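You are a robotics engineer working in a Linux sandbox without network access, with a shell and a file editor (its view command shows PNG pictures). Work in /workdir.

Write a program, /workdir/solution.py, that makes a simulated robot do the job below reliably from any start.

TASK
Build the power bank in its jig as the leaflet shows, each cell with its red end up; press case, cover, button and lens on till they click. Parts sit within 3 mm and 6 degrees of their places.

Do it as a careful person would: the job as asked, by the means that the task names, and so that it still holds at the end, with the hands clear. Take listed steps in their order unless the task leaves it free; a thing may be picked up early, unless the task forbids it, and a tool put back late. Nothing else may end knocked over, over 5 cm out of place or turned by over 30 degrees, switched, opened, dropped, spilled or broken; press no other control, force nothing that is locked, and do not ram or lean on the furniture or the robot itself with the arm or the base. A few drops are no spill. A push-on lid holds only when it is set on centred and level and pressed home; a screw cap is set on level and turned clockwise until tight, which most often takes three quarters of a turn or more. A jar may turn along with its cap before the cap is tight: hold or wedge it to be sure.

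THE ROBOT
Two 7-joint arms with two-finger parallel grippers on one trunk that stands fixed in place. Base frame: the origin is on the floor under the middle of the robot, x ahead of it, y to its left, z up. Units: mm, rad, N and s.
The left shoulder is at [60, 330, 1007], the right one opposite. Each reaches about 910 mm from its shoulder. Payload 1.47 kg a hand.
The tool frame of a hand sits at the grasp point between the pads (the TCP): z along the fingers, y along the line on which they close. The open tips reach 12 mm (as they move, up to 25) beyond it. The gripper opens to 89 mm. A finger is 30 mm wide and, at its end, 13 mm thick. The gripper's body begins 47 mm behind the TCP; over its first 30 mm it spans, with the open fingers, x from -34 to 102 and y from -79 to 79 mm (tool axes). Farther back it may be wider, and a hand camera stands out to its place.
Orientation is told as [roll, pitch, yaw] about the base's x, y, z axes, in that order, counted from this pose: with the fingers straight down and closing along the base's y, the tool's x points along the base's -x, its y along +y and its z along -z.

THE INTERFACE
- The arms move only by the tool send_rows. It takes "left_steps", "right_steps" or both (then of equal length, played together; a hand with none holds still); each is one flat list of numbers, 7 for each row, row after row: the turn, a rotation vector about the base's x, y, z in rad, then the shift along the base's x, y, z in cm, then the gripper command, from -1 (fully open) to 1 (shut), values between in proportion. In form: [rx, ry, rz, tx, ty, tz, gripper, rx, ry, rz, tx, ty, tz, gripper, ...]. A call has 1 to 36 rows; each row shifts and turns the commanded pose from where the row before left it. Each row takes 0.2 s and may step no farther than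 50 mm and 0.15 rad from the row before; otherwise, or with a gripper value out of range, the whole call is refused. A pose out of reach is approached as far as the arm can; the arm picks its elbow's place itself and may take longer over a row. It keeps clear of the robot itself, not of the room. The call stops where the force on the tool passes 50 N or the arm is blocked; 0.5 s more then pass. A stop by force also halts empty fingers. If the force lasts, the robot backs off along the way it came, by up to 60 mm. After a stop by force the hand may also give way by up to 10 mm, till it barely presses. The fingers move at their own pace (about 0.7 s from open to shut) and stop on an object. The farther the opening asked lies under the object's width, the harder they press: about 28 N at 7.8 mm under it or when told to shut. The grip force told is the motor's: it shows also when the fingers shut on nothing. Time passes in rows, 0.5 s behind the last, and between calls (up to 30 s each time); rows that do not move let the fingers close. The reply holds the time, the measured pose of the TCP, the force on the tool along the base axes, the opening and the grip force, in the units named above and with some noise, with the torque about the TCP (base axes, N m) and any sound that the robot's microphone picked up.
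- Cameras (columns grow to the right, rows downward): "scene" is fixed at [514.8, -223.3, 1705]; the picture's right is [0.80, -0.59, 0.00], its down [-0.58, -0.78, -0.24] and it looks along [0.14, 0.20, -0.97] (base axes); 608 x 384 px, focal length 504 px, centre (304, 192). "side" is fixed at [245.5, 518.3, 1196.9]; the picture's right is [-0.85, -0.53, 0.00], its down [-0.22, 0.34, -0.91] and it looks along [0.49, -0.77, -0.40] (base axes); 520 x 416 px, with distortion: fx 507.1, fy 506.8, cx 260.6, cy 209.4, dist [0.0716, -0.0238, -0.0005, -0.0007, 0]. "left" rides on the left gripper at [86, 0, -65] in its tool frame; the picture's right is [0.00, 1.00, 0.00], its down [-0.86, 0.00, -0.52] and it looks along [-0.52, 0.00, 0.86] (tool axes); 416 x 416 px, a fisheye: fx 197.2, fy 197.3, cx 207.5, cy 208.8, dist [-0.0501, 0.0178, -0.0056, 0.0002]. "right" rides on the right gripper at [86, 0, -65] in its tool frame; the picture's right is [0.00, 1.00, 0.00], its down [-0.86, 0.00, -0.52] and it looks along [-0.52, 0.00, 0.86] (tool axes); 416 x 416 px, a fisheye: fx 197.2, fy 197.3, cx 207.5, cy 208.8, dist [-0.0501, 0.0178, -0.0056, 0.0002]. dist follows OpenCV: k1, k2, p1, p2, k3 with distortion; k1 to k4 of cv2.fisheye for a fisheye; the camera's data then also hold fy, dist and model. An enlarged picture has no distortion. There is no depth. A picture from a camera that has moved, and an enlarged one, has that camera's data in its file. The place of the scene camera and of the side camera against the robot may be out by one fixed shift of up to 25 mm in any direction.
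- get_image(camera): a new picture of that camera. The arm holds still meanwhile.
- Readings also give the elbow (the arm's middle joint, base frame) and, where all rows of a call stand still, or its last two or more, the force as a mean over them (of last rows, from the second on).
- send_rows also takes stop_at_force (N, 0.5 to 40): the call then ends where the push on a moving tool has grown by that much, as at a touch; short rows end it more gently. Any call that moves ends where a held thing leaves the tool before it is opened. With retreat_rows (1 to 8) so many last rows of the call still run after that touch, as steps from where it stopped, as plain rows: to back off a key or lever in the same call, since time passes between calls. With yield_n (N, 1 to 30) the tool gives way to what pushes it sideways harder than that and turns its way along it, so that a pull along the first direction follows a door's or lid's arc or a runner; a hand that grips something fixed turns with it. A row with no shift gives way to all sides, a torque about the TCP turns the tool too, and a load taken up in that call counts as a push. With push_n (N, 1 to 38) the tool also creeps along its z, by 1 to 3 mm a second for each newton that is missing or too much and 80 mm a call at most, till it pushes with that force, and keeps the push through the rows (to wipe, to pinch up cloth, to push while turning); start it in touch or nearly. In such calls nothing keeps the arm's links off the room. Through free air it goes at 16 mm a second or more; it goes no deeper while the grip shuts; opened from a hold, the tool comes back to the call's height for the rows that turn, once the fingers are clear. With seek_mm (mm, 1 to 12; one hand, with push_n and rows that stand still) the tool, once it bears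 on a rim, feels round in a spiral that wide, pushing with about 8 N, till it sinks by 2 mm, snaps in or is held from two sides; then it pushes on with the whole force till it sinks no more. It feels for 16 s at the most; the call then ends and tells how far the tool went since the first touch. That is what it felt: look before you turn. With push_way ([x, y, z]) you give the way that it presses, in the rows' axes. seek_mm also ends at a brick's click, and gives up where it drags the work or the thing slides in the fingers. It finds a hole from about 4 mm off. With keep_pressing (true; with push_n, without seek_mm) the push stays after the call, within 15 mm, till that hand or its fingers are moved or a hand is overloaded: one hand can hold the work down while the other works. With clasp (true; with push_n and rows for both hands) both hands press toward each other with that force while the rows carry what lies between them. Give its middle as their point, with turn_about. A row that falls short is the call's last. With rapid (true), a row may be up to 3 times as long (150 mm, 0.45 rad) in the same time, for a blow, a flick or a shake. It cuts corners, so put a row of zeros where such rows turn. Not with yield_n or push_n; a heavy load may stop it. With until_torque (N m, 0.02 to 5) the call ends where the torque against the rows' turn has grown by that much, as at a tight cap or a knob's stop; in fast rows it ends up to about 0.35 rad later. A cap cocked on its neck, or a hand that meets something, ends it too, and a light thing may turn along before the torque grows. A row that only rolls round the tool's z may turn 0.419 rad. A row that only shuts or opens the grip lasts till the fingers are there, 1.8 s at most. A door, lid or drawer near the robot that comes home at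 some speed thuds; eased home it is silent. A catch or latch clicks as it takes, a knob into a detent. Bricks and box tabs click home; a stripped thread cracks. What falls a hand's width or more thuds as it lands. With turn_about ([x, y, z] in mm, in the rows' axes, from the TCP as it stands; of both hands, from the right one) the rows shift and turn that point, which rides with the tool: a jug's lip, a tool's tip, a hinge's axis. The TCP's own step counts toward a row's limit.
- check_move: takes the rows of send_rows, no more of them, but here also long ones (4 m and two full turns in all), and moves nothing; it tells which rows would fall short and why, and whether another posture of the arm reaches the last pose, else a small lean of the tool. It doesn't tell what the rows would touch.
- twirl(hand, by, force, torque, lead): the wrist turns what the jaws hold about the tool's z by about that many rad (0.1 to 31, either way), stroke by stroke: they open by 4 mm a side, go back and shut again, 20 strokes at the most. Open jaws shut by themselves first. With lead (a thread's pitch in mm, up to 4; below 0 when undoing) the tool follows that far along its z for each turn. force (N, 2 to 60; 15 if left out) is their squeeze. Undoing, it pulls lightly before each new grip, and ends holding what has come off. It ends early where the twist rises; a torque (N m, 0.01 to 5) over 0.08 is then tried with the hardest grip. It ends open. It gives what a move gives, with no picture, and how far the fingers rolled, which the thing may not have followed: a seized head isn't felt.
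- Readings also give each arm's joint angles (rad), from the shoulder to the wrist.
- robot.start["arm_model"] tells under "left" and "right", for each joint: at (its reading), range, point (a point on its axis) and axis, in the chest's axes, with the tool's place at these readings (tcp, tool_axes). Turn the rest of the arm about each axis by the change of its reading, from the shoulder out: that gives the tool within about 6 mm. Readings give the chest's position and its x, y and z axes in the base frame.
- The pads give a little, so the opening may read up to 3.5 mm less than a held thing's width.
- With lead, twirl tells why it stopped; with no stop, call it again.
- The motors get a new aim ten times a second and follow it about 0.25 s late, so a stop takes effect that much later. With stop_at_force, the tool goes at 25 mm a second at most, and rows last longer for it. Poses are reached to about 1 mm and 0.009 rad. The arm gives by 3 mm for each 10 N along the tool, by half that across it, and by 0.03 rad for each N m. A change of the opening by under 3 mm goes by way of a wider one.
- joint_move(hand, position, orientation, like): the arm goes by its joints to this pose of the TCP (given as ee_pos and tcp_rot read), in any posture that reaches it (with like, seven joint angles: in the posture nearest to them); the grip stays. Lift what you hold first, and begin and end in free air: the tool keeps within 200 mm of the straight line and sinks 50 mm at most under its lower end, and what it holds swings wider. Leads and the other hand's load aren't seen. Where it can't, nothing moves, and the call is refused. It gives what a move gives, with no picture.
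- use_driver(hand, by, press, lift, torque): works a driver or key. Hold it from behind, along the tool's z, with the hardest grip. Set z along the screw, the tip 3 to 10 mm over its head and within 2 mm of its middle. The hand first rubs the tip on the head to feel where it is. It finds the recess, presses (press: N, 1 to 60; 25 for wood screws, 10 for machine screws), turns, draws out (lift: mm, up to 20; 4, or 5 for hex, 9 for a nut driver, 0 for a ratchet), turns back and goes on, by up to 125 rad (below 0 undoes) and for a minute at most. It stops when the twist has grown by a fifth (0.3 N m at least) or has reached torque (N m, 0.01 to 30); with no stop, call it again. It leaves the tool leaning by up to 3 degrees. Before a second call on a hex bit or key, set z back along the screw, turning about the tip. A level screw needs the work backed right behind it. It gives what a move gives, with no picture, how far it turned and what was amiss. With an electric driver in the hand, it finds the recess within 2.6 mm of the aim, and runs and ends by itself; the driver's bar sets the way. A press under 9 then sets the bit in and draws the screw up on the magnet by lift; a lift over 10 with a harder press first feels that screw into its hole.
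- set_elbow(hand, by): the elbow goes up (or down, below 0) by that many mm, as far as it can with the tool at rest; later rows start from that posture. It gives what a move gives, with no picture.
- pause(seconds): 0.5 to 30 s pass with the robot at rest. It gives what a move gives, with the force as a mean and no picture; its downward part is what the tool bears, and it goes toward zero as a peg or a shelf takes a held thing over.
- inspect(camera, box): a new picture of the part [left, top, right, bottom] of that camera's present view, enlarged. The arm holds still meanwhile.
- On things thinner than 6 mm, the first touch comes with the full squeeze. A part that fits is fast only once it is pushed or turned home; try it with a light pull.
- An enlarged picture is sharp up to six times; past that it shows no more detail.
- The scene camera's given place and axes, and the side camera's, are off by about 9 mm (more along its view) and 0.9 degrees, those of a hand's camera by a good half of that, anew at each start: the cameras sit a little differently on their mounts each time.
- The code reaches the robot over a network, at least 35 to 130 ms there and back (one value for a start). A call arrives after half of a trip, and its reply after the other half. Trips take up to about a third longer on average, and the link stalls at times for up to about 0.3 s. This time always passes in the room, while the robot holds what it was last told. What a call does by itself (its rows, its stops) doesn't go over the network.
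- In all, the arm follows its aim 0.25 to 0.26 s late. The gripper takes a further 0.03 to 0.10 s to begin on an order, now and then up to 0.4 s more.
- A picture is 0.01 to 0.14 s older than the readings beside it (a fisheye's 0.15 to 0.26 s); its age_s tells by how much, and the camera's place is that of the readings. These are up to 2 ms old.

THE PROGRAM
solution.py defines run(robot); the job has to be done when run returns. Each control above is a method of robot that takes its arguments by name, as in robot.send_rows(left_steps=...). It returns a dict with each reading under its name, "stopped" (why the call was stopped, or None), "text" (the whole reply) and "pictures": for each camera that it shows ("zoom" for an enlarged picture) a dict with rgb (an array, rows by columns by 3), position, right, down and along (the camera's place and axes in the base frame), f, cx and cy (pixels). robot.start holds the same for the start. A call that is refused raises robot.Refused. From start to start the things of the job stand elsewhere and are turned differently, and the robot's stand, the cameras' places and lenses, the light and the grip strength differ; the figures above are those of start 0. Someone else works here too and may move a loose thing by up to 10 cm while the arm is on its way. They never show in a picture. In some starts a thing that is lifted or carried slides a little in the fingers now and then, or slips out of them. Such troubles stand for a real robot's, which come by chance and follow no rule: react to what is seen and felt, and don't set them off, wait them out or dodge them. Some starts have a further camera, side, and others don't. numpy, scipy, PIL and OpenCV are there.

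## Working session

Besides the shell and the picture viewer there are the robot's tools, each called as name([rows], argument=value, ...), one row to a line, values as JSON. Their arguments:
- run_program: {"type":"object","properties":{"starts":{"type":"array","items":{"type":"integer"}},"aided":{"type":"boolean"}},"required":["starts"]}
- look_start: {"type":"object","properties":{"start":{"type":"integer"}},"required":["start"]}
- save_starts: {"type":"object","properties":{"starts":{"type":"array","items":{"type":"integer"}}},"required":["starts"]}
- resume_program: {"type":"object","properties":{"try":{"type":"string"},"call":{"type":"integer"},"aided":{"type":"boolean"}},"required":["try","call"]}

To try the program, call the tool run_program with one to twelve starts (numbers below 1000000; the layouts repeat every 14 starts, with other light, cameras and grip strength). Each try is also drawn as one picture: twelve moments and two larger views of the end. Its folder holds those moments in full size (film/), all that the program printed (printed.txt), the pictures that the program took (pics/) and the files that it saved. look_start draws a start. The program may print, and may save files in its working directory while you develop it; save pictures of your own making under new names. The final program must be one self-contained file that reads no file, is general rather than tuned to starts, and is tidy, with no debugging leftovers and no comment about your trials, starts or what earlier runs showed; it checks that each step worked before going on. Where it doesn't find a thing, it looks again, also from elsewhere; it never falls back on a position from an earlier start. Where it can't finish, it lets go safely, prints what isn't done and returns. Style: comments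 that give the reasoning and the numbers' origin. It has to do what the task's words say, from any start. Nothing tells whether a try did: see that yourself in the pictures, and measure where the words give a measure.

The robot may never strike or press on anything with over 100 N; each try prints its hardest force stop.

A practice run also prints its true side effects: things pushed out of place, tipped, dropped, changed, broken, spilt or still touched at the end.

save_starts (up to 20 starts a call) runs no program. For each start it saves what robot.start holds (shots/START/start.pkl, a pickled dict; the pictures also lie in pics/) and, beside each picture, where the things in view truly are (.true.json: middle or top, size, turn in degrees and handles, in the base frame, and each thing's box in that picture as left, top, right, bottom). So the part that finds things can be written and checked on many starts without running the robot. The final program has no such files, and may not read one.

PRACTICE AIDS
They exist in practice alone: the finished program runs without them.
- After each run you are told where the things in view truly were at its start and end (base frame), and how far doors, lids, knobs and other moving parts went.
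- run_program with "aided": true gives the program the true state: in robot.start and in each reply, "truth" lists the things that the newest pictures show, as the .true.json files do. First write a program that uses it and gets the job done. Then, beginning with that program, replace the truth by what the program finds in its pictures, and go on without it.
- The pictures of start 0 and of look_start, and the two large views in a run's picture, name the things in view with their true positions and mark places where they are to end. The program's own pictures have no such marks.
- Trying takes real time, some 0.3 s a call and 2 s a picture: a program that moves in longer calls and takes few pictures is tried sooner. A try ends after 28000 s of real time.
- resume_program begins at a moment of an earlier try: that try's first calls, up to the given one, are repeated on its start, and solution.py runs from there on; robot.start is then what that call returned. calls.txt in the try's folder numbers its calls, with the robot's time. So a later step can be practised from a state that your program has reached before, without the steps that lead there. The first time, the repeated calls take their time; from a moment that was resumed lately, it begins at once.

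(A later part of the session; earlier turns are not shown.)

```bash
cd /workdir && cat src/20_vision.py src/25_gripper.py
```

```text
# -------------------------------------------------------------------------------------- vision

def tones(rgb):
    """Two colour ratios and the brightness, as logarithms: a shadow changes only the last.
    The 15 counts keep the grain of black pixels out of the ratios."""
    log = np.log(np.asarray(rgb, np.float32) + 15)
    return np.stack([log[..., 0] - log[..., 1], log[..., 2] - log[..., 1], log.mean(-1)], -1)


def likeness(tone, wanted, spread, light):
    """1 for the wanted tone, falling off with `spread` in colour and `light` in brightness.
    Strong colours pale in a shadow, so they get more room."""
    spread = spread * (1 + 1.2 * norm(wanted[:2]))
    off = (tone - wanted) / (spread, spread, light)
    return np.exp(-0.5 * (off ** 2).sum(-1))


class View:
    """An undistorted picture, its camera's pose, and the gripper that may hide a part of it."""

    def __init__(self, picture, tool=None, opening=0.0):
        u, _, vt = np.linalg.svd(np.c_[picture['right'], picture['down'], picture['along']])
        self.camera = pose(picture['position'], u @ vt)
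        self.rgb = picture['rgb'].astype(np.float32)
        self.f, self.centre = picture['f'], np.array([picture['cx'], picture['cy']])
        self.tool, self.opening, self.gains = tool, opening, np.ones(3, np.float32)

    def project(self, points):
        local = carry(inverse(self.camera), points)
        return local[..., :2] / np.maximum(local[..., 2:], 1.0) * self.f + self.centre

    def on_plane(self, pixels, z):
        rays = np.c_[(np.reshape(pixels, (-1, 2)) - self.centre) / self.f, np.ones(np.size(pixels) // 2)]
        rays = rays @ self.camera[:3, :3].T
        return self.camera[:3, 3] + rays * (z - self.camera[2, 3]) / rays[:, 2:]

    def colours(self, pixels):
        """The colours at a 2-D array of pixels."""
        return self.gains * cv2.remap(self.rgb, pixels.astype(np.float32), None, cv2.INTER_LINEAR,
                                      borderMode=cv2.BORDER_REPLICATE)

    def sees(self, points):
        pixels = self.project(points)
        seen = ((pixels > 3) & (pixels < np.array(self.rgb.shape[1::-1]) - 4)).all(-1)
        if self.tool is not None:
            eye = carry(inverse(self.tool), self.camera[:3, 3])
            rays = carry(inverse(self.tool), points) - eye + 1e-9
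            for low, high in finger_boxes(self.opening):
                a, b = (low - 1.0 - eye) / rays, (high + 1.0 - eye) / rays
                seen &= np.minimum(a, b).max(-1) > np.minimum(np.maximum(a, b).min(-1), 1.0)
        return seen


def grid(half_x, half_y, step):
    nx, ny = int(half_x / step), int(half_y / step)
    return step * np.stack(np.meshgrid(np.arange(-nx, nx + 1), np.arange(-ny, ny + 1), indexing='ij'), -1)


def match(view, shape, centre, reach, step, yaws=None):
    """Compares the picture with the part as it would look on the mat, its top within `reach` of
    `centre`. Gives the places tried and, for each, the best score (1 at most) and its yaw."""
    margin = 0.0 if shape is CELL else 4.0  # a cell's end is seldom seen against the mat
    aside, above = (centre - view.camera[:3, 3])[:2], view.camera[2, 3] - centre[2]
    radius = norm(shape.size[:2]) / 2
    stamp = grid(*(np.maximum(radius, (radius * above + abs(aside) * shape.height) / (above + shape.height)) + margin), step)
    slope = (stamp + aside) / above
    pad = np.array(stamp.shape[:2]) // 2
    area = grid(*((int(reach / step) + pad + 0.5) * step), step) + centre[:2]
    points = np.dstack([area, np.full(area.shape[:2], centre[2])])
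    weights = np.array([1, 1, 0.6], np.float32)  # brightness counts less, as shadows change it
    blur = 0.5 * step * view.f / norm(centre - view.camera[:3, 3])
    sharp, view.rgb = view.rgb, cv2.GaussianBlur(view.rgb, (0, 0), max(blur, 0.3))
    seen = view.sees(points)[..., None].astype(np.float32)
    picture = tones(view.colours(view.project(points))) * weights * seen
    view.rgb = sharp
    size = [fft.next_fast_len(n, True) for n in area.shape[:2]]
    inner = np.array(area.shape[:2]) - 2 * pad

    def spectrum(a):
        return fft.rfft2(a.astype(np.float32), size, axes=(0, 1))

    def correlate(product):
        return fft.irfft2(product, size, axes=(0, 1))[:inner[0], :inner[1]]

    seen_f, picture_f, power_f = spectrum(seen), spectrum(picture), spectrum((picture ** 2).sum(-1, keepdims=True))
    best, best_yaw = np.full(inner, -1.0), np.zeros(inner)
    for yaw in np.arange(0, shape.period, 7.5) if yaws is None else yaws:
        axes = turn('z', yaw)[:2, :2]
        rgb, outside = shape.paint(stamp @ axes, slope @ axes)
        mask = (outside < margin)[..., None].astype(np.float32)
        model = tones(cv2.GaussianBlur(rgb.astype(np.float32), (0, 0), 0.6)) * weights
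        model = (model - (model * mask).sum((0, 1)) / mask.sum()) * mask
        mask_f, model_f = spectrum(mask).conj(), spectrum(model).conj()
        count = np.maximum(correlate(seen_f * mask_f)[..., 0], 1)
        picture_sum, model_sum = correlate(picture_f * mask_f), correlate(seen_f * model_f)
        both = correlate((picture_f * model_f).sum(-1)) - (picture_sum * model_sum).sum(-1) / count
        spread = correlate(power_f * mask_f)[..., 0] - (picture_sum ** 2).sum(-1) / count
        # Unlike a plain correlation, this also asks for the right amount of contrast, and what is
        # out of sight earns nothing.
        score = 2 * both / (np.maximum(spread, 0) + (model ** 2).sum())
        best_yaw[score > best] = yaw
        best = np.maximum(best, score)
    return points[pad[0]:pad[0] + inner[0], pad[1]:pad[1] + inner[1]], best, best_yaw


def search(view, shape, centre, reach, yaws=None, count=1):
    """The best `count` (score, pose) for the part. A tall part's looks change with its place in the
    picture, so a wide area is taken in tiles, over which its foot shifts by 10 mm at most."""
    centre = np.array(centre, float)
    step = 1.0 if shape.period == 1 else 3.0 if shape is CASE else 2.0
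    tiles = int(np.ceil(reach * (shape.height + 1) / (view.camera[2, 3] - centre[2] + shape.height) / 10))
    found = []
    for offset in itertools.product(reach * ((2 * np.arange(tiles) + 1) / tiles - 1), repeat=2):
        points, score, yaw = match(view, shape, centre + (*offset, 0), reach / tiles + step, step, yaws)
        peaks = np.argwhere(score == ndimage.maximum_filter(score, int(10 / step) | 1))
        found += [(score[i, j], level(*points[i, j], yaw[i, j])) for i, j in peaks if score[i, j] > 0.1]
    kept = []
    for score, T in sorted(found, key=lambda item: -item[0]):
        if len(kept) < count and all(gap(T, other) > 12 for _, other in kept):
            kept.append((score, T))
    return kept


def find_edges(view, shape, T, span):
    """Looks across the part's edges, `span` mm either way, for where its colour ends. Gives the
    model points, the pixels found, the edges' normals in the picture (mm a pixel) and weights."""
    points, normals = shape.points.copy(), shape.normals
    eye = carry(inverse(T), view.camera[:3, 3])
    walled = shape.outer & (((eye - points) * normals).sum(1) > 0)
    points[walled, 2] = -(shape.foot or 0)
    seen = view.sees(carry(T, points + normals)) & view.sees(carry(T, points - normals))
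    if shape.foot is None:
        seen &= ~walled
    if seen.sum() < 8:
        return None
    points, normals, walled = points[seen], normals[seen], walled[seen]
    pixels = view.project(carry(T, points))
    along = unit(view.project(carry(T, points + 0.1 * np.cross(normals, (0, 0, 1)))) - pixels)
    across = along[:, ::-1] * (1, -1)
    across *= np.sign(((view.project(carry(T, points + 0.1 * normals)) - pixels) * across).sum(1))[:, None]
    scale = norm(eye - points) / view.f

    # The face's colour in this light, from those of its pixels that may be the part's.
    face = tones(view.colours(view.project(carry(T, shape.face[seen]))[None])[0])
    own = tones(shape.colour)
    fitting = likeness(face, own, 0.16, 0.9) > 0.3
    if fitting.mean() > 0.15:
        own = np.median(face[fitting], axis=0)

    side = 6  # half pixels on either side of an edge; the pictures blur by about one pixel
    steps = int(span / scale.mean() * 2) + 2 * side
    offsets = np.arange(-steps, steps + 1) / 2
    lines = pixels[:, None] + offsets[:, None] * across[:, None]
    rgb = sum(view.colours(lines + k * along[:, None]) for k in (-1, 0, 1)) / 3
    tone = tones(ndimage.uniform_filter1d(rgb, side - 1, axis=1))
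    before, after = np.roll(tone, side // 2 + 1, 1), np.roll(tone, -side // 2 - 1, 1)
    # A wall is darker than the face, so there only the colour can tell where its foot is.
    shaded = (walled & (points[:, 2] < -1))[:, None]
    light = np.where(shaded, 0.12, 0.6)
    contrast = np.hypot(norm((after - before)[..., :2]), light * (after - before)[..., 2])
    response = contrast * np.where(shaded, likeness(before, own, 0.12, 1.5), likeness(before, own, 0.12, 0.5))
    response *= np.exp(-0.5 * (offsets * scale[:, None] / (1.5 * span)) ** 2)
    peak = response[:, 2 * side:-2 * side].argmax(1) + 2 * side
    rows = np.arange(len(points))
    strength = response[rows, peak]
    for _ in range(2):  # the edge is where the colour is halfway between its two sides
        window = rgb[rows[:, None], peak[:, None] + np.arange(-side, side + 1)]
        first, step = window[:, :2].mean(1), window[:, -2:].mean(1) - window[:, :2].mean(1)
        share = ((window - first[:, None]) * step[:, None]).sum(-1) / ((step ** 2).sum(-1)[:, None] + 1e-6)
        exact = peak + side + 0.5 - np.clip(share, 0, 1).sum(1)
        peak = np.clip(np.round(exact).astype(int), side, 2 * steps - side)
    weight = np.clip((strength - 0.05) / 0.12, 0, 1) * np.where(walled, 0.6, 1)
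    return points, pixels + (exact - steps)[:, None] / 2 * across, across * scale[:, None], weight


def fit(views, shape, guess, leeway, span=4.0, start=None):
    """Lays the part's edges on those in the pictures. `leeway` tells how far the pose may be from the
    guess: x, y, z (mm) and about x, y, z (degrees), in the part's frame.
    Gives the pose and the share of the edges in sight that were found where it puts them."""
    leeway = np.r_[leeway[:3], np.radians(leeway[3:])]
    six = np.zeros(6) if start is None else six_of(inverse(guess) @ start)
    quality = 0.0
    for width in (span, span, span / 2, max(span / 4, 1.0), 1.0):
        edges = [(view, find_edges(view, shape, guess @ nudge(six), width)) for view in views]
        edges = [(view, *found) for view, found in edges if found]
        if not edges:
            return guess, 0.0
        weight = np.concatenate([edge[4] for edge in edges])

        def misses(six):
            T = guess @ nudge(six)
            return np.concatenate([((view.project(carry(T, points)) - pixels) * across).sum(1)
                                   for view, points, pixels, across, _ in edges])

        for _ in range(4):
            miss = misses(six)
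            slopes = np.stack([(misses(six + 1e-4 * row) - miss) / 1e-4 for row in np.eye(6)], 1)
            # Neighbouring points err alike: a picture counts as 30 readings good to 0.15 mm.
            trust = weight / (1 + (miss / (0.35 * width)) ** 2) ** 2 * 30 * len(edges) / len(miss) / 0.15 ** 2
            six -= np.linalg.solve(slopes.T @ (slopes * trust[:, None]) + np.diag(leeway ** -2.0),
                                   slopes.T @ (trust * miss) + six / leeway ** 2)
        pixel = np.concatenate([norm(edge[3]) for edge in edges])
        quality = np.mean((weight > 0.25) & (abs(misses(six)) < np.maximum(0.5, 0.8 * pixel)))
        quality *= min(1.0, len(weight) / (0.35 * len(shape.points)))
    return guess @ nudge(six), quality


# ------------------------------------------------------------------------------------- gripper

WIDE_OPEN = 88.9


def tip_reach(opening):
    """How far the tips reach beyond the TCP: the fingers swing on 55 mm links (12 mm open, 25 at most)."""
    return np.sqrt(55.0 ** 2 - (opening / 2 - 9) ** 2) - 29.7


def finger_boxes(opening):
    """The fingers as (low, high) corners in the tool's frame: thin tip, thick shank, link."""
    tip, inner = tip_reach(opening), opening / 2
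    boxes = []
    for half_width, thick, top, bottom in ((16, 6.3, tip - 8, tip), (16, 13, tip - 45, tip - 8), (12, 31, -50, tip - 42)):
        boxes.append((np.array([-half_width, inner, top]), np.array([half_width, inner + thick, bottom])))
        boxes.append((np.array([-half_width, -inner - thick, top]), np.array([half_width, -inner, bottom])))
    return boxes


def hand_boxes(opening):
    """The fingers, and behind them the knuckles, the body with the wrist, its cable box and the camera."""
    return finger_boxes(opening) + [(np.array(low, float), np.array(high, float)) for low, high in (
        ((-9, -79, -85), (9, 79, -42)), ((-36, -50, -130), (36, 50, -47)), ((-48, -48, -250), (48, 48, -130)),
        ((-58, -18, -125), (-30, 18, -80)), ((30, -18, -105), (108, 18, -60)))]


@functools.lru_cache
def hand_points(opening):
    """Points 5 mm apart on the edges of the hand's boxes, for finding what it would touch."""
    points = []
    for low, high in hand_boxes(opening):
        for a, b in itertools.combinations(corners(low, high), 2):
            if np.count_nonzero(a - b) == 1:
                points.append(np.linspace(a, b, int(norm(a - b) / 5) + 2))
    return np.vstack(points)


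def tool_pose(position, heading, lean=(0, 0, 0)):
    """Fingers down, the camera toward `heading`, then leaned by a level rotation vector (rad)."""
    return shift(*position) @ nudge(np.r_[0, 0, 0, lean]) @ turn('z', heading) @ turn('x', 180)


def lean_toward(azimuth, degrees):
    """The lean that swings the fingers' tips out toward that azimuth."""
    return np.radians(degrees) * np.array([np.sin(np.radians(azimuth)), -np.cos(np.radians(azimuth)), 0])


def lowest(T, opening):
    """The height of the tips' lowest point; their corners are rounded by 3 mm."""
    tips = np.vstack([corners(*box) for box in finger_boxes(opening)[:2]])
    return carry(T, tips)[:, 2].min() + 3 * (abs(T[2, 0]) + abs(T[2, 2]) - 1)


class Grip:
    """A way to hold a part: the tool's pose in the part's frame, and the openings that go with it.

    The pads close on `width` at the place `at`, with the camera toward `heading`. The tool is pitched
    about the line on which they close, and the tips' lowest corner goes `depth` under that place.
    The opening asked is `squeeze` under the width, at about 3 N a mm. `feel`: go down till a touch.
    """

    def __init__(self, heading, pitch, width, depth, squeeze, at=(0, 0, 0), room=5.0, cost=0.0, feel=False):
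        self.width, self.depth, self.at, self.feel = width, depth, np.array(at, float), feel
        self.open, self.shut = min(WIDE_OPEN, width + 2 * room), max(0.0, width - squeeze)
        self.cost = cost + abs(pitch)
        # A pitched pad dips in with one corner only; the middle of what dips in belongs on `at`.
        angle, side = np.radians(max(abs(pitch), 0.1)), 1 if pitch >= 0 else -1
        corner = depth + 3 * (np.sin(angle) + np.cos(angle) - 1)
        middle = (min(corner / np.tan(angle), 32 * np.cos(angle)) - corner * np.tan(angle)) / 2
        self.pose = (shift(*at) @ level(0, 0, -corner, heading) @ shift(x=-side * middle) @ turn('y', -pitch)
                     @ turn('x', 180) @ shift(16 * side, 0, -tip_reach(width)))


def grips(headings, *sizes, pitches=range(-45, 46, 5), **details):
    return [Grip(heading, pitch, *sizes, **details) for heading in headings for pitch in pitches]


ACROSS, ALONG, ANY_WAY = (0, 180), (90, -90), range(0, 360, 30)


def plate_grips(headings, width, cost=0):
    """A thin plate gets a light squeeze, as a hard one makes it spring out; and as deep a hold as it allows."""
    return [grip for depth, extra in ((4.5, 0), (3.0, 12), (1.6, 30))
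            for grip in grips(headings, width, depth, 3.2, room=3.5, cost=cost + extra)]


# Upright, the hand reaches 724 mm. Beyond that it must pitch outward, and so close along the far parts,
# which lie crosswise. Where a part is too long for that, it is held by something on it.
GRIPS = {
    BLUE: plate_grips(ACROSS, 45),
    GREY: grips(ACROSS, 46, 10, 6),
    CELL: grips(ANY_WAY, 18.3, 9, 7, room=6, pitches=(0, -6, 6, -12, 12, -20, 20, -30, 30)),
    BLACK: grips(ACROSS, 46, 7, 6) + grips(ALONG, 46.5, 7.5, 5, at=(0, 0, 9), cost=50),  # by its pins
    RED: plate_grips(ALONG, 86) + plate_grips(ACROSS, 43, cost=10),
    YELLOW: plate_grips(ALONG, 86) + plate_grips(ACROSS, 43, cost=10),
    BOARD: grips(ALONG, 35, 6, 5, at=(-22.5, -10, 7.5), room=4) + plate_grips(ACROSS, 43, cost=30),  # by its ports
    CASE: grips(ACROSS, 53, 18, 8) + [grip for x in (-46.4, 46.4)  # by an end wall
                                      for grip in grips(ALONG, 3.2, 16, 8, at=(x, 0, 0), cost=40)],
    COVER: grips(ACROSS, 53, 2.5, 3.2, room=3.5) + grips(  # by the outer slot and the other end
        ALONG, 73.6, 2.3, 3.2, at=(11.2, -10.3, 0), room=3.5, feel=True, pitches=(-40, -35, -30, 30, 35, 40)),
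    BUTTON: grips(ANY_WAY, 12.5, 3.5, 3.5, room=3.5),
    LENS: grips(ANY_WAY, 17, 3.2, 3.5, room=3.5)}
```

```bash
cd /workdir && cat src/30_arm.py src/40_bench.py
```

```text
# ----------------------------------------------------------------------------------------- arm

class Arm:
    """One arm with its gripper and camera."""

    LONGEST = 641.0   # shoulder to wrist; the arm model gives 649 with the elbow straight
    TWIST = 138.0     # the last joint turns 175 degrees either way, and the elbow's swing takes up to 35

    def __init__(self, robot, side):
        self.robot, self.side = robot, side
        self.sign = 1 if side == 'left' else -1
        self.shoulder = np.array(robot.start['chest position']) + (60, 330 * self.sign, 0)
        self.gains, self.clicks = np.ones(3, np.float32), 0
        self.read(robot.start)
        self.aim, self.doubt, self.grip = self.tool, 0.5, WIDE_OPEN  # doubt: the variance of the aim
        picture = robot.start['pictures'][side]
        self.mount = inverse(self.tool) @ View(picture).camera
        self.lens = np.array([[picture['f'], 0, picture['cx']], [0, picture['fy'], picture['cy']], [0, 0, 1]])
        self.distortion, self.frame = np.array(picture['dist'], float), np.array(picture['rgb'].shape[1::-1])

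    def read(self, reply):
        self.reply = reply
        self.clicks += any(sound in str(reply.get('heard')) for sound in ('snap', 'click'))
        axes = Rotation.from_euler('xyz', reply[self.side + '_tcp_rot']).as_matrix() @ np.diag([-1.0, 1, -1])
        self.tool = pose(reply[self.side + '_ee_pos'], axes)
        self.squeeze = reply[self.side + '_finger_force']
        self.opening, self.force = reply[self.side + '_opening'], np.array(reply[self.side + '_force'])

    def azimuth(self, position):
        out = position[:2] - self.shoulder[:2]
        return np.degrees(np.arctan2(out[1], out[0]))

    def bearing(self, T, twist=0.0):
        """Heading and lean of a tool pose. The last joint is in its middle when the camera points away
        from the shoulder, so headings are counted on from there and never cross the joint's stop."""
        lean = unit(np.cross((0, 0, -1), T[:3, 2])) * np.arccos(np.clip(-T[2, 2], -1, 1))
        camera_side = Rotation.from_rotvec(-lean).apply(T[:3, 0])
        middle = self.azimuth(T[:3, 3]) + twist
        return middle + wrap(np.degrees(np.arctan2(camera_side[1], camera_side[0])) - middle), lean

    def heading(self):
        return self.bearing(self.aim, self.sign * np.degrees(self.reply[self.side + '_joint angles'][6]))[0]

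    def stretch(self, T):
        """The wrist's centre lies 247 mm behind the TCP and 76 mm to the shoulder's side (arm model)."""
        back = self.shoulder - T[:3, 3] + 247 * T[:3, 2]
        return norm(back - 76 * unit(back - (back @ T[:3, 2]) * T[:3, 2]))

    def reaches(self, T):
        return self.stretch(T) <= self.LONGEST and abs(self.bearing(T)[0] - self.azimuth(T[:3, 3])) <= self.TWIST

    def within_reach(self, T):
        """The same pose, drawn toward the shoulder as far as need be."""
        for _ in range(3):
            T = shift(*(unit(self.shoulder[:2] - T[:2, 3]) * max(0.0, self.stretch(T) - self.LONGEST - 1))) @ T
        return T

    def path(self, targets, pace):
        """Poses on straight lines through the targets, `pace` mm and 0.14 rad apart at most."""
        poses, heading, lean = [self.aim], self.heading(), self.bearing(self.aim)[1]
        for target in targets:
            start = poses[-1][:3, 3]
            new_heading, new_lean = self.bearing(target)
            swing = np.radians(abs(new_heading - heading)) + norm(new_lean - lean)
            count = int(np.ceil(max(norm(target[:3, 3] - start) / pace, swing / 0.14, 1e-6)))
            for t in np.arange(1, count + 1) / count:
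                poses.append(self.within_reach(tool_pose(
                    start + t * (target[:3, 3] - start), heading + t * (new_heading - heading), lean + t * (new_lean - lean))))
            heading, lean = new_heading, new_lean
        return poses

    def send(self, poses, **options):
        command = float(np.clip(1 - 2 * self.grip / WIDE_OPEN, -1, 1))
        rows = []
        for a, b in zip(poses, poses[1:]):
            rows += [*Rotation.from_matrix(b[:3, :3] @ a[:3, :3].T).as_rotvec(), *(b - a)[:3, 3] / 10, command]
        self.read(self.robot.send_rows(**{self.side + '_steps': [float(v) for v in rows]}, **options))

    def move(self, *targets, pace=40.0, force=None):
        """Goes through the poses at `pace` mm a row. With `force` it stops at a touch and returns False.

        Rows are steps from the commanded pose, which no reading shows. The tool comes to rest some 1 mm
        from it after a fast move and 0.45 mm after a slow one, so `aim` is a weighted mean of readings."""
        poses = self.path(targets, pace)
        length = sum(gap(a, b) for a, b in zip(poses, poses[1:]))
        poses.append(poses[-1])
        for first in range(0, len(poses) - 1, 36):
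            leg = poses[first:first + 37]
            self.send(leg, **({'stop_at_force': force} if force else {}))
            self.aim, stopped = leg[-1], self.reply['stopped'] or ''
            if 'as was asked' in stopped:  # the command stays on its line, as far along as the tool got
                self.rest_on(min(leg, key=lambda T: gap(T, self.tool)), unit((leg[-1] - leg[0])[:3, 3]))
                return False
            if stopped:
                self.aim, self.doubt = self.tool, 0.3
                raise Miss(f'the {self.side} arm {stopped}')
        miss = six_of(inverse(self.aim) @ self.tool)
        if norm(miss[:3]) > 7 or norm(miss[3:]) > 0.05:
            self.aim, self.doubt = self.tool, 9.0
            raise Miss(f'the {self.side} arm fell short by {norm(miss[:3]):.0f} mm')
        if length > 2.5 and norm(self.force) < 2.5:
            gain = self.doubt / (self.doubt + (0.2 if pace <= 5 and length > 8 else 1.2))
            self.aim, self.doubt = self.aim @ nudge(miss * gain), (1 - gain) * self.doubt + 0.003
        return True

    def rest_on(self, T, way):
        self.aim = shift(*way * (way @ (self.tool - T)[:3, 3])) @ T
        self.doubt = max(self.doubt, 0.1)

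    def settle(self, target, tolerance=0.5):
        """Comes to the pose slowly, and works off what is left of the sideways error."""
        self.move(target, pace=3)
        for _ in range(4):
            error = (self.tool - target)[:2, 3]
            if norm(error) < tolerance:
                break
            self.move(shift(*-0.7 * error) @ self.aim)

    def push(self, force, rows=8):
        """Pushes straight down with that force."""
        self.send([self.aim] * (rows + 1), push_n=force, push_way=[0, 0, -1])
        self.rest_on(self.aim, np.array([0, 0, 1.0]))

    def wound_up(self):
        """As the arm works its elbow drifts round, and the first joint with it, toward its stop."""
        return abs(self.reply[self.side + '_joint angles'][2]) > 0.8

    def unwind(self, T):
        """Goes to the pose by the joints, in the posture with the elbow on top."""
        azimuth = self.azimuth(T[:3, 3])
        like = [-self.sign * np.radians(azimuth), 0.4, 0, 1.7, 0, 1.2, self.sign * np.radians(self.bearing(T)[0] - azimuth)]
        angles = Rotation.from_matrix(T[:3, :3] @ np.diag([-1.0, 1, -1])).as_euler('xyz')
        self.read(self.robot.joint_move(hand=self.side, position=T[:3, 3].tolist(), orientation=angles.tolist(),
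                                        like=[float(angle) for angle in like]))
        self.aim, self.doubt = self.tool, 0.5

    def set_opening(self, opening):
        self.grip = opening
        self.send([self.aim] * 2)

    def pause(self, seconds=0.5):
        self.read(self.robot.pause(seconds=seconds))

    def picture(self, points):
        """An enlarged picture that takes in the points."""
        self.pause()  # the picture is up to 0.26 s older than the readings, so the arm must have settled
        local = carry(inverse(self.tool @ self.mount), points)
        flat = np.clip(local[:, :2] / np.maximum(local[:, 2:], 10), -1.5, 1.5)
        # The picture takes in the undistorted corners of the box, so the box is the one inside them.
        bent = cv2.fisheye.distortPoints(corners(flat.min(0), flat.max(0))[None], self.lens, self.distortion)[0]
        low = np.minimum((bent[:2, 0].max(), bent[::2, 1].max()), self.frame - 50)
        high = np.maximum((bent[2:, 0].min(), bent[1::2, 1].min()), low + 30)
        picture = self.robot.inspect(camera=self.side, box=[float(v) for v in (*low, *high)])['pictures']['zoom']
        view = View(picture, self.tool, self.opening)
        view.camera, view.gains = self.tool @ self.mount, self.gains
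        return view

    def calibrate(self, views, tops):
        """Finds the camera's colour cast from the mat, and how it really sits on the hand: only with the
        true mounting do all the pictures agree on where the cells' red ends are. Gives those places."""
        tone = np.median([np.median(t[likeness(t, tones(MAT), 0.08, 0.7) > 0.4], axis=0)
                          for t in (tones(view.rgb[::4, ::4]) for view in views)], axis=0) - tones(MAT)
        self.gains = np.exp(-np.array([tone[0], 0, tone[1]]) + (tone[0] + tone[1]) / 3).astype(np.float32)
        correction = np.zeros(6)
        for reach in (16, 4):
            seen = []
            for view in views:
                view.gains = self.gains
                for number, top in enumerate(tops):
                    for score, T in search(view, CELL, top, reach):
                        T, quality = fit([view], CELL, T, (3, 3, 2, 0.1, 0.1, 0.1), span=1.5)
                        if score > 0.4 and quality > 0.8:
                            seen.append((view, number, view.project(T[:3, 3]), gap(view.camera, T) / view.f))

            def misses(unknowns):
                for view in views:
                    view.camera = view.tool @ self.mount @ nudge(unknowns[:6])
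                places = unknowns[6:].reshape(-1, 3)
                # The weak pull toward the first guess only settles what the pictures leave open.
                return np.concatenate([(view.project(places[number]) - pixel) * scale for view, number, pixel, scale in seen]
                                      + [unknowns[:6] * (0.01, 0.01, 0.01, 3, 3, 3), 0.002 * (places - tops).ravel()])

            unknowns = np.r_[correction, tops.ravel()]
            for robust in (2.0, 0.2):
                unknowns = least_squares(misses, unknowns, x_scale='jac', loss='cauchy', f_scale=robust).x
            miss = np.median(abs(misses(unknowns)[:2 * len(seen)])) if seen else np.inf
            correction, tops = unknowns[:6], unknowns[6:].reshape(-1, 3)
        print(f'{self.side} camera: {len(seen)} sightings agree to {miss:.2f} mm')
        if len(seen) < 20 or miss > 0.4:
            raise Failure(f'the {self.side} camera could not be calibrated')
        self.mount = self.mount @ nudge(correction)
        return tops


# --------------------------------------------------------------------------------------- bench

class Thing:
    """A part and where it was last seen."""

    def __init__(self, shape, T):
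        self.shape, self.pose = shape, T

    @property
    def place(self):
        return self.pose[:3, 3]

    def points(self, margin=0.0):
        half = self.shape.size[:2] / 2 + margin
        return carry(self.pose, corners((*-half, -min(self.shape.height, 12)), (*half, self.shape.rise)))

    def distance(self, points):
        """How far the points are from it. The hand comes from above, so it reaches down to the mat."""
        local = carry(inverse(self.pose), points)
        return np.maximum(self.shape.body.distance(local[:, :2]), local[:, 2] - self.shape.rise)


def leeway(shape):
    """How a part may lie on the bench, for `fit`: only the plates may be askew, or at another height."""
    if shape in PLATES:
        return 6, 6, 5, 15, 8, 10
    return 6, 6, 0.3, 0.2, 0.2, 10 if shape.period > 1 else 0.1


def around(centre, half, height=0.0):
    return np.asarray(centre) + corners((-half, -half, -height), (half, half, 0))


class Bench:
    """Finds the parts and keeps track of them."""

    def __init__(self, robot):
        self.robot = robot
        self.right, self.left = self.arms = Arm(robot, 'right'), Arm(robot, 'left')
        self.mat = 740.0     # a usual bench height, only till the cameras have measured it
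        self.middle = None   # of the mat
        self.things = []     # what lies on the mat, or is in the way there
        self.built = []      # the parts in their places
        self.active = None

    # -- getting about

    def use(self, arm):
        """Only one arm is over the bench at a time."""
        if self.active not in (None, arm):
            self.park(self.active)
        self.active = arm
        if arm.wound_up():
            # Such a move may sink by 50 mm, and is done well above everything.
            arm.move(shift(z=70) @ self.over(arm, arm.aim))
            azimuth = arm.azimuth(self.middle)
            place = np.r_[arm.shoulder[:2] + 520 * unit(self.middle[:2] - arm.shoulder[:2]), self.mat + 210]
            arm.unwind(tool_pose(place, azimuth + np.clip(arm.heading() - azimuth, -100, 100)))

    def park(self, arm):
        place = np.r_[arm.shoulder[:2] + (340, 90 * arm.sign), self.mat + 230]
        self.travel(arm, tool_pose(place, arm.azimuth(place) + np.clip(wrap(arm.heading()), -100, 100)))

    def over(self, arm, T, load=()):
        """The pose raised till the hand and its load pass over everything: nothing on the mat, nor the
        finished power bank, is higher than 100 mm."""
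        hand = np.vstack([corners(*box) for box in hand_boxes(arm.grip)] + list(load))
        return shift(z=max(0.0, self.mat + 112 - carry(T, hand)[:, 2].min())) @ T

    def travel(self, arm, target, load=(), pace=40.0):
        arm.move(self.over(arm, arm.aim, load), self.over(arm, target, load), target, pace=pace)

    def viewpoint(self, arm, spot, distance, heading=None, lean=None, aside=0.0):
        """A pose in reach whose camera is about `distance` from the spot and looks down on it as squarely
        as can be, with the hand turned as little as can be from `heading`."""
        azimuth = arm.azimuth(spot)
        heading = arm.heading() if heading is None else heading
        options = []
        for twist in (wrap(heading - azimuth), *range(-120, 121, 20)):
            for tilt in range(0, 50, 5) if lean is None else (lean,):
                # The camera looks 31 degrees toward the fingers, which hide what lies beyond about 35.
                for angle in np.radians((0, 10, 20)):
                    sight = (86 - distance * np.sin(angle), aside, distance * np.cos(angle) - 65)
                    T = tool_pose(spot, azimuth + twist, lean_toward(azimuth, tilt)) @ shift(*-np.array(sight))
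                    T = self.over(arm, T)
                    if abs(arm.bearing(T)[0] - arm.azimuth(T[:3, 3])) <= arm.TWIST:
                        slant = np.degrees(np.arccos(unit((T @ arm.mount)[:3, 3] - spot)[2]))
                        cost = slant + 0.6 * tilt - 1.1 * np.degrees(angle) + 0.4 * abs(azimuth + twist - heading)
                        options.append((cost + 20 * max(0.0, arm.stretch(T) - arm.LONGEST + 3), T))
        return min(options, key=lambda option: option[0])[1]

    def go_and_see(self, arm, points, distance, heading=None, lean=None, aside=0.0):
        self.use(arm)
        self.travel(arm, self.viewpoint(arm, np.mean(points, axis=0), distance, heading, lean, aside))
        return arm.picture(points)

    # -- the first look round

    def find_mat(self):
        """The pink mat's middle, from the scene camera; good to some 50 mm."""
        view = View(self.robot.start['pictures']['scene'])
        pink = likeness(tones(cv2.blur(view.rgb, (3, 3))), tones(MAT), 0.08, 0.7) > 0.4
        labels, count = ndimage.label(ndimage.binary_closing(ndimage.binary_opening(pink), iterations=4))
        if not count:
            return np.r_[self.right.shoulder[0] + 600, 0, self.mat]
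        pixels = np.argwhere(labels == np.bincount(labels.ravel())[1:].argmax() + 1)[:, ::-1]
        return np.percentile(view.on_plane(pixels, self.mat), [2, 98], axis=0).mean(0)

    def find_cells(self, middle):
        best = []
        for step in ((0, 0), (0, -90), (0, 90), (-80, 0), (80, 0)):
            centre = middle + (*step, LIES[CELL])
            view = self.go_and_see(self.right, around(centre, 140), 290, self.right.azimuth(centre) + 90)
            found = [T[:3, 3] for score, T in search(view, CELL, centre, 170, count=8) if score > 0.5]
            best = max(best, found, key=len)
            if len(best) == 8:
                break
        if len(best) < 4:
            raise Failure('the cells were not found')
        return np.array(best)

    def calibrate(self, arm, tops):
        """Finds how the camera sits on the hand, from the cells' red ends seen with the hand turned and
        leaned in several ways: only the true mounting makes all the pictures agree."""
        centre = tops.mean(0)
        azimuth, side = arm.azimuth(centre), -arm.sign
        points = np.vstack([around(top, 25) for top in tops])
        views = [self.go_and_see(arm, points, distance, azimuth + side * twist, lean, aside) for twist, distance, lean, aside in (
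            (115, 170, None, 60), (90, 170, 35, -60), (30, 260, None, 0), (0, 160, 20, 70), (0, 160, 20, -70),
            (-50, 150, None, 0), (-90, 190, 35, 60), (-120, 170, None, -60))]
        return arm.calibrate(views, tops)

    def all(self, shape):
        return [thing for thing in self.things if thing.shape is shape]

    def scan(self, view, shapes, centre, reach):
        """Looks for each of the shapes in one picture and adds what it finds to the things. Parts are
        alike in size, so the best matches get their places first. Gives the shapes not found."""
        found = [(score, T, shape) for shape in dict.fromkeys(shapes)
                 for score, T in search(view, shape, np.r_[centre[:2], self.mat + LIES[shape]], reach,
                                        count=12 if shape is CELL else 6)]
        missing = list(shapes)
        for score, T, shape in sorted(found, key=lambda item: -item[0]):
            if shape in missing and score > 0.42 and not self.taken(T):
                exact, quality = fit([view], shape, T, leeway(shape), span=4 if shape.period > 1 else 2)
                if score + 0.4 * quality > 0.72:
                    self.things.append(Thing(shape, exact if quality > 0.5 else T))
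                    missing.remove(shape)
        return missing

    def taken(self, T):
        """Whether a known part lies at that place."""
        return any(thing.shape in LIES and thing.shape.body.distance(carry(inverse(thing.pose), T[:3, 3])[:2]) < 4
                   for thing in self.things + self.built)

    def survey(self, shapes, near=None):
        """Finds the shapes: first round `near`, then over the whole mat, then quarter by quarter."""
        areas = [] if near is None else [(near, 130, 280, None)]
        areas += [(self.middle, 230, 390, 0)]
        areas += [(self.middle + (x, y, 0), 130, 280, twist) for twist in (0, 100)
                  for x, y in ((-75, -120), (75, -120), (75, 120), (-75, 120))]
        for centre, reach, distance, twist in areas:
            centre = np.r_[centre[:2], self.mat]
            arm = self.nearer(centre) if reach < 200 else self.right
            heading = None if twist is None else arm.azimuth(centre) + twist
            shapes = self.scan(self.go_and_see(arm, around(centre, reach), distance, heading), shapes, centre, reach)
            if not shapes:
                return
        raise Failure('not found: ' + ', '.join(shape.name for shape in shapes))

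    def nearer(self, place):
        return min(self.arms, key=lambda arm: norm(place - arm.shoulder))

    def first_look(self):
        self.middle = self.find_mat()
        self.park(self.left)
        tops = self.calibrate(self.left, self.calibrate(self.right, self.find_cells(self.middle)))
        self.mat = np.median(tops[:, 2]) - LIES[CELL]
        self.things = [Thing(CELL, shift(*top)) for top in tops]
        self.survey([shape for shape in LIES if shape is not CELL] + [CELL] * (8 - len(tops)))
        self.things += [Thing(COLLAR, shift(*cell.place[:2], self.mat + 18)) for cell in self.all(CELL)]
        self.things.append(Thing(BRACKETS, shift(z=12) @ self.all(JIG)[0].pose))

    # -- close looks

    def measure(self, thing, views, reach=0.0):
        """Takes the thing's pose from the pictures, if they show it about where it was."""
        shape, guess = thing.shape, thing.pose
        if reach:
            yaws = yaw_of(guess) + np.arange(-15, 16, 7.5) if shape.period > 1 else (0,)
            matches = search(views[-1], shape, np.r_[guess[:2, 3], self.mat + LIES[shape]], reach, yaws)
            if not matches or matches[0][0] < 0.35:
                return False
            guess = matches[0][1]
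        rest = level(*guess[:2, 3], self.mat + LIES[shape], yaw_of(guess))
        exact, quality = fit(views, shape, rest, leeway(shape), span=4 if shape.period > 1 else 2, start=guess)
        if quality > 0.5:
            thing.pose = exact
        return quality > 0.5

    def locate(self, thing, arm=None):
        """Measures a loose part from above; if it has gone, finds it again. Gives the picture."""
        for attempt in range(4):
            eye = arm or self.nearer(thing.place)
            heading = None if attempt % 2 == 0 else eye.azimuth(thing.place) + 70 * np.sign(eye.azimuth(thing.place) - eye.heading())
            view = self.go_and_see(eye, thing.points(14), 170, heading)
            if self.measure(thing, [view], reach=12):
                return view
            self.refind(thing)
        raise Failure(f'the {thing.shape.name} could not be measured')

    def refind(self, thing):
        self.things.remove(thing)
        self.survey([thing.shape], thing.place)
        thing.pose = self.things.pop().pose
        self.things.append(thing)

    def clearance(self, T, opening, things):
        """How near the hand at that pose comes to the things, or its body to the mat."""
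        points = carry(T, hand_points(round(opening)))
        body = points[hand_points(round(opening))[:, 2] < -20, 2].min() - self.mat - 8
        points = points[points[:, 2] < self.mat + 115]
        return min([body] + [thing.distance(points).min() for thing in things if len(points)])
```

```bash
cd /workdir && cat src/50_handling.py src/60_job.py
```

```text
# ------------------------------------------------------------------------------------ handling

class Seat:
    """Where a part belongs. It first meets its guides `entry` mm over that pose, and the finger tips
    must stay above the height `floor`."""

    def __init__(self, shape, T, entry, floor):
        self.shape, self.pose, self.entry, self.floor = shape, T, entry, floor

    def poses(self):
        return [self.pose @ turn('z', yaw) for yaw in range(0, 360, max(self.shape.period, 30))]

    def release(self, place, opening):
        """How far over its seat the part must be let go, with the tool at `place` when it is seated."""
        return self.floor + 0.8 - lowest(place, opening)


class Hold:
    """A part in a hand, or about to be: `pose` is the part's in the tool's frame."""

    def __init__(self, arm, thing, grip, goal):
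        self.arm, self.thing, self.grip, self.goal, self.pose = arm, thing, grip, goal, inverse(grip.pose)

    def tool_for(self, T):
        return T @ inverse(self.pose)

    def load(self):
        shape = self.thing.shape
        half = shape.size[:2] / 2
        return [carry(self.pose, corners((*-half, -(65 if shape is CELL else shape.height)), (*half, 0)))]

    def firm(self):
        return self.arm.squeeze > 2 and abs(self.arm.opening - self.grip.width) < 3


class Handler(Bench):
    """Picks parts up and sets them down."""

    def plan(self, thing, seat):
        """The easiest hold that is in reach and clear of the other things at both ends."""
        options = []
        for grip, arm in itertools.product(GRIPS[thing.shape], self.arms):
            pick = thing.pose @ grip.pose
            if not (arm.reaches(pick) and arm.reaches(shift(z=35) @ pick)) or lowest(pick, grip.width) < self.mat - 1:
                continue
            for goal in seat.poses():
                place = goal @ grip.pose
                if arm.reaches(place) and arm.reaches(shift(z=seat.entry + 20) @ place):
                    cost = grip.cost + 0.3 * tilt_of(pick) + 0.1 * abs(arm.bearing(pick)[0] - arm.bearing(place)[0])
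                    cost += 0.5 * max(0.0, arm.stretch(pick) - 625) + (8 if arm is not self.active else 0)
                    options.append((cost, Hold(arm, thing, grip, goal), pick, place))
        others = [other for other in self.things if other is not thing]
        best = (np.inf, None)
        for cost, hold, pick, place in sorted(options, key=lambda option: option[0]):
            if cost > best[0]:
                break
            grip = hold.grip
            place = shift(z=max(0.0, seat.release(place, grip.width))) @ place
            room = min(self.clearance(pick, grip.open, others + self.built), self.clearance(pick, grip.width, others + self.built),
                       self.clearance(place, grip.open, [other for other in others if other.shape not in (JIG, BRACKETS)]))
            if room > 1:
                best = min(best, (cost + 6 * max(0.0, 6 - room), hold), key=lambda option: option[0])
        return best[1]

    def descend(self, arm, target):
        """Goes to a pose near the mat; among the things, which may have been moved, it feels its way."""
        safe = shift(z=max(0.0, self.mat + 80 - lowest(target, arm.grip))) @ target
        self.travel(arm, safe)
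        if gap(safe, target) > 0 and not arm.move(target, pace=5, force=6):
            raise Miss('something is in the way of the hand')

    def pick(self, hold, view, recheck):
        arm, thing, grip = hold.arm, hold.thing, hold.grip
        self.use(arm)
        arm.grip = grip.open
        clear = grip.depth + thing.shape.rise - grip.at[2]  # the tips are then level with the part's top
        self.descend(arm, shift(z=clear + 12) @ thing.pose @ grip.pose)
        close_view, before = arm.picture(thing.points(8)), thing.pose
        if not self.measure(thing, [close_view]) or gap(before, thing.pose) > 3:
            thing.pose = before
            if recheck:
                raise Miss(f'the {thing.shape.name} is not where it was seen')
        elif view:
            self.measure(thing, [view, close_view])
        target = thing.pose @ grip.pose
        # The tips come down in an arc as they close. Where they must graze the mat, or sit in a slot, they
        # feel for it first; then they rise by a little less than the arc, so that they end in touch.
        arc = (tip_reach(grip.width) - tip_reach(grip.open)) * -target[2, 2]
        feel = grip.feel or lowest(target, grip.width) < self.mat + 1.2
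        arm.settle(shift(z=clear + 2) @ target)
        if not arm.move(shift(z=-arc - 2 if feel else 0) @ target, pace=0.8 if feel else 2, force=2.5 if feel else 3.5):
            if grip.depth - arc - (arm.tool - target)[2, 3] < 0.7:
                raise Miss(f'a finger landed on the {thing.shape.name}')
            arm.move(shift(z=max(0.0, arc - 0.5)) @ arm.aim)
        arm.set_opening(grip.shut)
        print('  closed', arm.opening, arm.squeeze, arm.force, 'off', (arm.tool - target)[:3, 3])  # DEV
        hold.pose = inverse(arm.tool) @ thing.pose
        if not hold.firm():
            raise Miss(f'the fingers did not get the {thing.shape.name}')
        self.holding = hold
        arm.move(shift(z=25 if thing.shape is CELL else 12) @ arm.aim, pace=5)

    def look_in_hand(self, hold):
        """Measures how the part sits in the fingers; it may have slid on the way."""
        arm, shape = hold.arm, hold.thing.shape
        view = arm.picture(Thing(shape, arm.tool @ hold.pose).points(12))
        if not hold.firm():
            raise Miss(f'the {shape.name} slipped out of the fingers')
        give = (4, 4, 2, 8, 8, 6) if shape.period > 1 else (3, 3, 1, 0.1, 0.1, 0.1)
        exact, quality = fit([view], shape, view.tool @ hold.pose, give, span=4 if shape.period > 1 else 2.5)
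        d = six_of(inverse(view.tool @ hold.pose) @ exact); print('  in hand q %.2f' % quality, d[:3], np.degrees(d[3:]), arm.opening, arm.squeeze)  # DEV
        if quality > 0.4:
            hold.pose = inverse(view.tool) @ exact

    def set_down(self, hold, seat):
        """Lowers the part into its guides as far as the fingers can go. If it meets an edge, it is lifted,
        looked at and tried again, a little to one side after the first times."""
        arm = hold.arm
        self.travel(arm, shift(z=seat.entry + 16) @ hold.tool_for(hold.goal), hold.load(), pace=30)
        for aside in [(0, 0)] * 2 + [(0.9, 0), (-0.9, 0), (0, 0.9), (0, -0.9), (0, 0)]:
            self.look_in_hand(hold)
            place = hold.tool_for(shift(*aside) @ hold.goal)
            release = seat.release(place, hold.grip.width)
            arm.settle(shift(z=max(seat.entry + 2, release)) @ place)
            if release > seat.entry:
                return
            # The first 3 mm decide, and go slowly so that a touch is a light one.
            if arm.move(shift(z=max(seat.entry - 3, release)) @ place, pace=1, force=3.5) and release < seat.entry - 3:
                arm.move(shift(z=max(release, -1.5)) @ place, pace=2 if seat.entry < 30 else 4, force=6)
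            height = (arm.tool - place)[2, 3]
            print('  set', aside, 'release %.1f' % release, 'at', (arm.tool - place)[:3, 3], arm.force)  # DEV
            if height < max(release + 1.5, 2.2):
                return
            arm.move(shift(z=seat.entry + 6) @ place, pace=5)
        raise Miss(f'the {hold.thing.shape.name} would not go into its place')

    def let_go(self, hold):
        arm = hold.arm
        hold.thing.pose = arm.tool @ hold.pose
        arm.set_opening(hold.grip.open)
        self.holding = None
        arm.move(shift(z=hold.grip.depth + 12) @ arm.aim, pace=5)

    def flatten(self, thing):
        """Pushes a plate that lies askew, with an edge on the mat, back up onto its 7 mm ribs."""
        tilt, half = np.radians(tilt_of(thing.pose)), thing.shape.size[:2] / 2
        slope = thing.pose[2, :2]
        axis = int(abs(slope[1]) > abs(slope[0]))
        frame = level(*thing.place[:2], self.mat, yaw_of(thing.pose)) @ turn('z', 90 * axis + (0 if slope[axis] > 0 else 180))
        # The rib's edge is 7 / sin(tilt) from the plate's; the plate's middle is to end 10 mm past it.
        stroke = np.clip(7 / np.sin(tilt) - half[axis] + 10, 10, 30)
        others = [other for other in self.things + self.built if other is not thing]
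        options = []
        for grip, arm in itertools.product(grips(ACROSS + ALONG, 0, 1.6, 0), self.arms):
            tips = carry(grip.pose, hand_points(0))
            start = frame @ shift(-half[axis] * np.cos(tilt) - tips[tips[:, 2] < 3, 0].max() - 3, 0, 1.6) @ grip.pose
            end = shift(*frame[:3, 0] * (stroke + 3)) @ start
            if arm.reaches(start) and arm.reaches(end) and arm.reaches(shift(z=35) @ start):
                room = min(self.clearance(T, 0, others) for T in (start, end))
                if room > 1:  # the flat of a finger pushes straighter than its edge
                    options.append((grip.cost - 15 * abs(grip.pose[0, 1]) + 6 * max(0.0, 6 - room), arm, start, end))
        if not options:
            raise Failure(f'the {thing.shape.name} lies askew where no finger gets at it')
        _, arm, start, end = min(options, key=lambda option: option[0])
        self.use(arm)
        arm.grip = 0.0
        self.descend(arm, shift(z=4) @ start)
        arm.move(shift(z=-3) @ start, pace=0.8, force=2.5)
        print('  flatten: touch', (arm.tool - start)[:3, 3], arm.force, 'stroke', stroke)  # DEV
        arm.move(shift(*(end - start)[:3, 3]) @ arm.aim, pace=2.5, force=8)
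        print('  flatten: end', (arm.tool - end)[:3, 3], arm.force)  # DEV
        thing.pose = shift(*frame[:3, 0] * stroke) @ thing.pose
        arm.move(shift(*frame[:3, 0] * -3) @ arm.aim, shift(*frame[:2, 0] * -3, 20) @ arm.aim, pace=5)

# ----------------------------------------------------------------------------------------- job

class Builder(Handler):
    """Takes the leaflet's steps in their order."""

    holding = None

    def install(self, seat, snaps=False):
        """Puts a part in its place, and gives its pose as seen there afterwards."""
        shape, troubles = seat.shape, 0
        thing = min(self.all(shape), key=lambda thing: norm(thing.place - self.right.shoulder))
        print('==', shape.name, self.active.reply['time']); TAG[0] = shape.name  # DEV
        for attempt in range(6):
            try:
                seen_at = thing.pose
                view = self.locate(thing) if attempt or shape is not CELL else None
                hold = self.plan(thing, seat)
                if tilt_of(thing.pose) > 3 and (not hold or hold.grip.depth < 2):
                    self.flatten(thing)
                    continue
                if not hold:
                    raise Failure(f'no hand gets at the {shape.name}')
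                print('  plan', hold.arm.side, 'cost', hold.grip.cost, 'w', hold.grip.width, 'depth', hold.grip.depth, 'tilt %.0f' % tilt_of(thing.pose @ hold.grip.pose), show(thing.pose))  # DEV
                self.pick(hold, view, recheck=not troubles or gap(seen_at, thing.pose) > 2)
                clicks = hold.arm.clicks
                self.set_down(hold, seat)
                self.let_go(hold)
                self.check(hold, seat)
                if snaps and hold.arm.clicks == clicks:
                    self.press(hold.arm, thing)
                    self.check(hold, seat)
                self.things.remove(thing)
                self.built.append(thing)
                return thing.pose
            except Miss as miss:
                print(f'{miss}; trying again')
                troubles += 1
                self.recover()
        raise Failure(f'the {shape.name} could not be put in')

    def recover(self):
        arm = self.active
        if self.holding and self.holding.firm():
            raise Failure('stuck with a part in the hand')
        if self.holding:
            self.holding.thing.pose = arm.tool @ self.holding.pose
        self.holding = None
        arm.set_opening(min(WIDE_OPEN, max(arm.grip, arm.opening + 5)))
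        arm.move(self.over(arm, arm.aim), pace=15)

    def check(self, hold, seat):
        arm, thing, shape = hold.arm, hold.thing, seat.shape
        thing.pose = hold.goal
        view = arm.picture(thing.points(14)) if shape is CELL else self.go_and_see(arm, thing.points(12), 150)
        exact, quality = fit([view], shape, hold.goal, (3, 3, 3, 8, 6, 4) if shape.period > 1 else (3, 3, 2, 0.1, 0.1, 0.1),
                             span=4 if shape.period > 1 else 2)
        off = six_of(inverse(hold.goal) @ exact)
        print('  check q %.2f' % quality, off[:3], np.degrees(off[3:]), 'z over mat %.1f' % (exact[2, 3] - self.mat))  # DEV
        if quality < 0.4 or norm(off[:3]) > 3.5 or np.degrees(norm(off[3:])) > 4:
            raise Failure(f'the {shape.name} does not sit in its place')
        thing.pose = level(*exact[:3, 3], yaw_of(exact))

    def press(self, arm, thing):
        """Presses on the part's top, harder and harder, till it clicks."""
        clicks = arm.clicks
        grip = Grip(90, 0, 44 if thing.shape is CASE else 0, 0, 0)
        arm = self.right
        self.use(arm)
        clicks = arm.clicks
        target = min((thing.pose @ turn('z', yaw) @ grip.pose for yaw in ((90, 270) if thing.shape is CASE else (0, 90, 180, 270))),
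                     key=lambda T: abs(arm.bearing(T)[0] - arm.heading()) + 1000 * (not arm.reaches(T)))
        arm.grip = grip.width
        self.travel(arm, shift(z=15) @ target)
        arm.settle(shift(z=4) @ target)
        arm.move(shift(z=-4) @ target, pace=1, force=3)
        for force in (8, 14, 20, 27, 35):
            if arm.clicks == clicks:
                arm.push(force)
                print('  push', force, (arm.tool - target)[:3, 3], arm.force)  # DEV
        arm.move(shift(z=15) @ arm.aim, pace=5)
        if arm.clicks == clicks:
            raise Failure(f'the {thing.shape.name} did not click')

    def cell_tops(self, spacer):
        """The middle and direction of the eight red ends."""
        guesses = [spacer @ shift(*at, 43.2) for at in CELL_PLACES]
        points = np.vstack([around(T[:3, 3], 16) for T in guesses])
        arm = self.active
        heading = arm.heading()
        views = [self.go_and_see(arm, points, 150, heading),
                 self.go_and_see(arm, points, 150, heading + 120 * np.sign(arm.azimuth(spacer[:3, 3]) - heading))]
        tops = []
        for guess in guesses:
            T, quality = fit(views, CELL, guess, (3, 3, 3, 0.1, 0.1, 0.1), span=2)
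            if quality < 0.5 or gap(T, guess) > 3.5:
                raise Failure('a cell does not stand in its place')
            tops.append(T[:3, 3])
        along = np.array(CELL_PLACES)[:, 0] @ np.array(tops)
        return level(*np.mean(tops, axis=0), np.degrees(np.arctan2(along[1], along[0])))

    def steps(self):
        """Heights are those of the parts' tops over the mat, from the parts' sizes."""
        jig = self.all(JIG)[0]
        self.locate(jig, self.right)
        # The leaflet is drawn from the robot's side, with the ports to the left: a part's x points right.
        base = level(*jig.place[:2], self.mat, wrap(yaw_of(jig.pose) + 90, 180) - 90)
        rim = self.mat + 19.6
        self.install(Seat(BLUE, base @ shift(z=13.2), 8.2, rim))
        grey = self.install(Seat(GREY, base @ shift(z=35.3), 6.4, rim))
        grey = level(*grey[:2, 3], self.mat + 35.3, yaw_of(grey))
        for at in CELL_PLACES:
            self.install(Seat(CELL, grey @ shift(*at, 43.2), 22, self.mat + 79))
        tops = self.cell_tops(grey)
        black = self.install(Seat(BLACK, level(*tops[:2, 3], self.mat + 79.4, yaw_of(tops)), 10.2, 0))
        pins = level(*black[:2, 3], self.mat + 79.4, wrap(yaw_of(black) + 90, 180) - 90)
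        self.install(Seat(RED, pins @ shift(z=1.8), 9, pins[2, 3]))
        self.install(Seat(YELLOW, pins @ shift(z=3.6), 7.2, pins[2, 3]))
        self.install(Seat(BOARD, pins @ shift(z=5.4), 5.4, pins[2, 3]))
        self.finish(base)

    def finish(self, base):
        case = self.install(Seat(CASE, base @ shift(z=94.2), 74, 0), snaps=True)
        case = level(*case[:2, 3], self.mat + 94.2, wrap(yaw_of(case) + 90, 180) - 90)
        cover = self.install(Seat(COVER, case @ shift(z=2), 4, 0), snaps=True)
        for shape, at, head in ((BUTTON, BUTTON_PLACE, 4.6), (LENS, LENS_PLACE, 4.0)):
            top = level(*carry(cover, (*at, 0))[:2], case[2, 3] + 2 + head)
            self.install(Seat(shape, top, LIES[shape] - head, 0), snaps=True)
```

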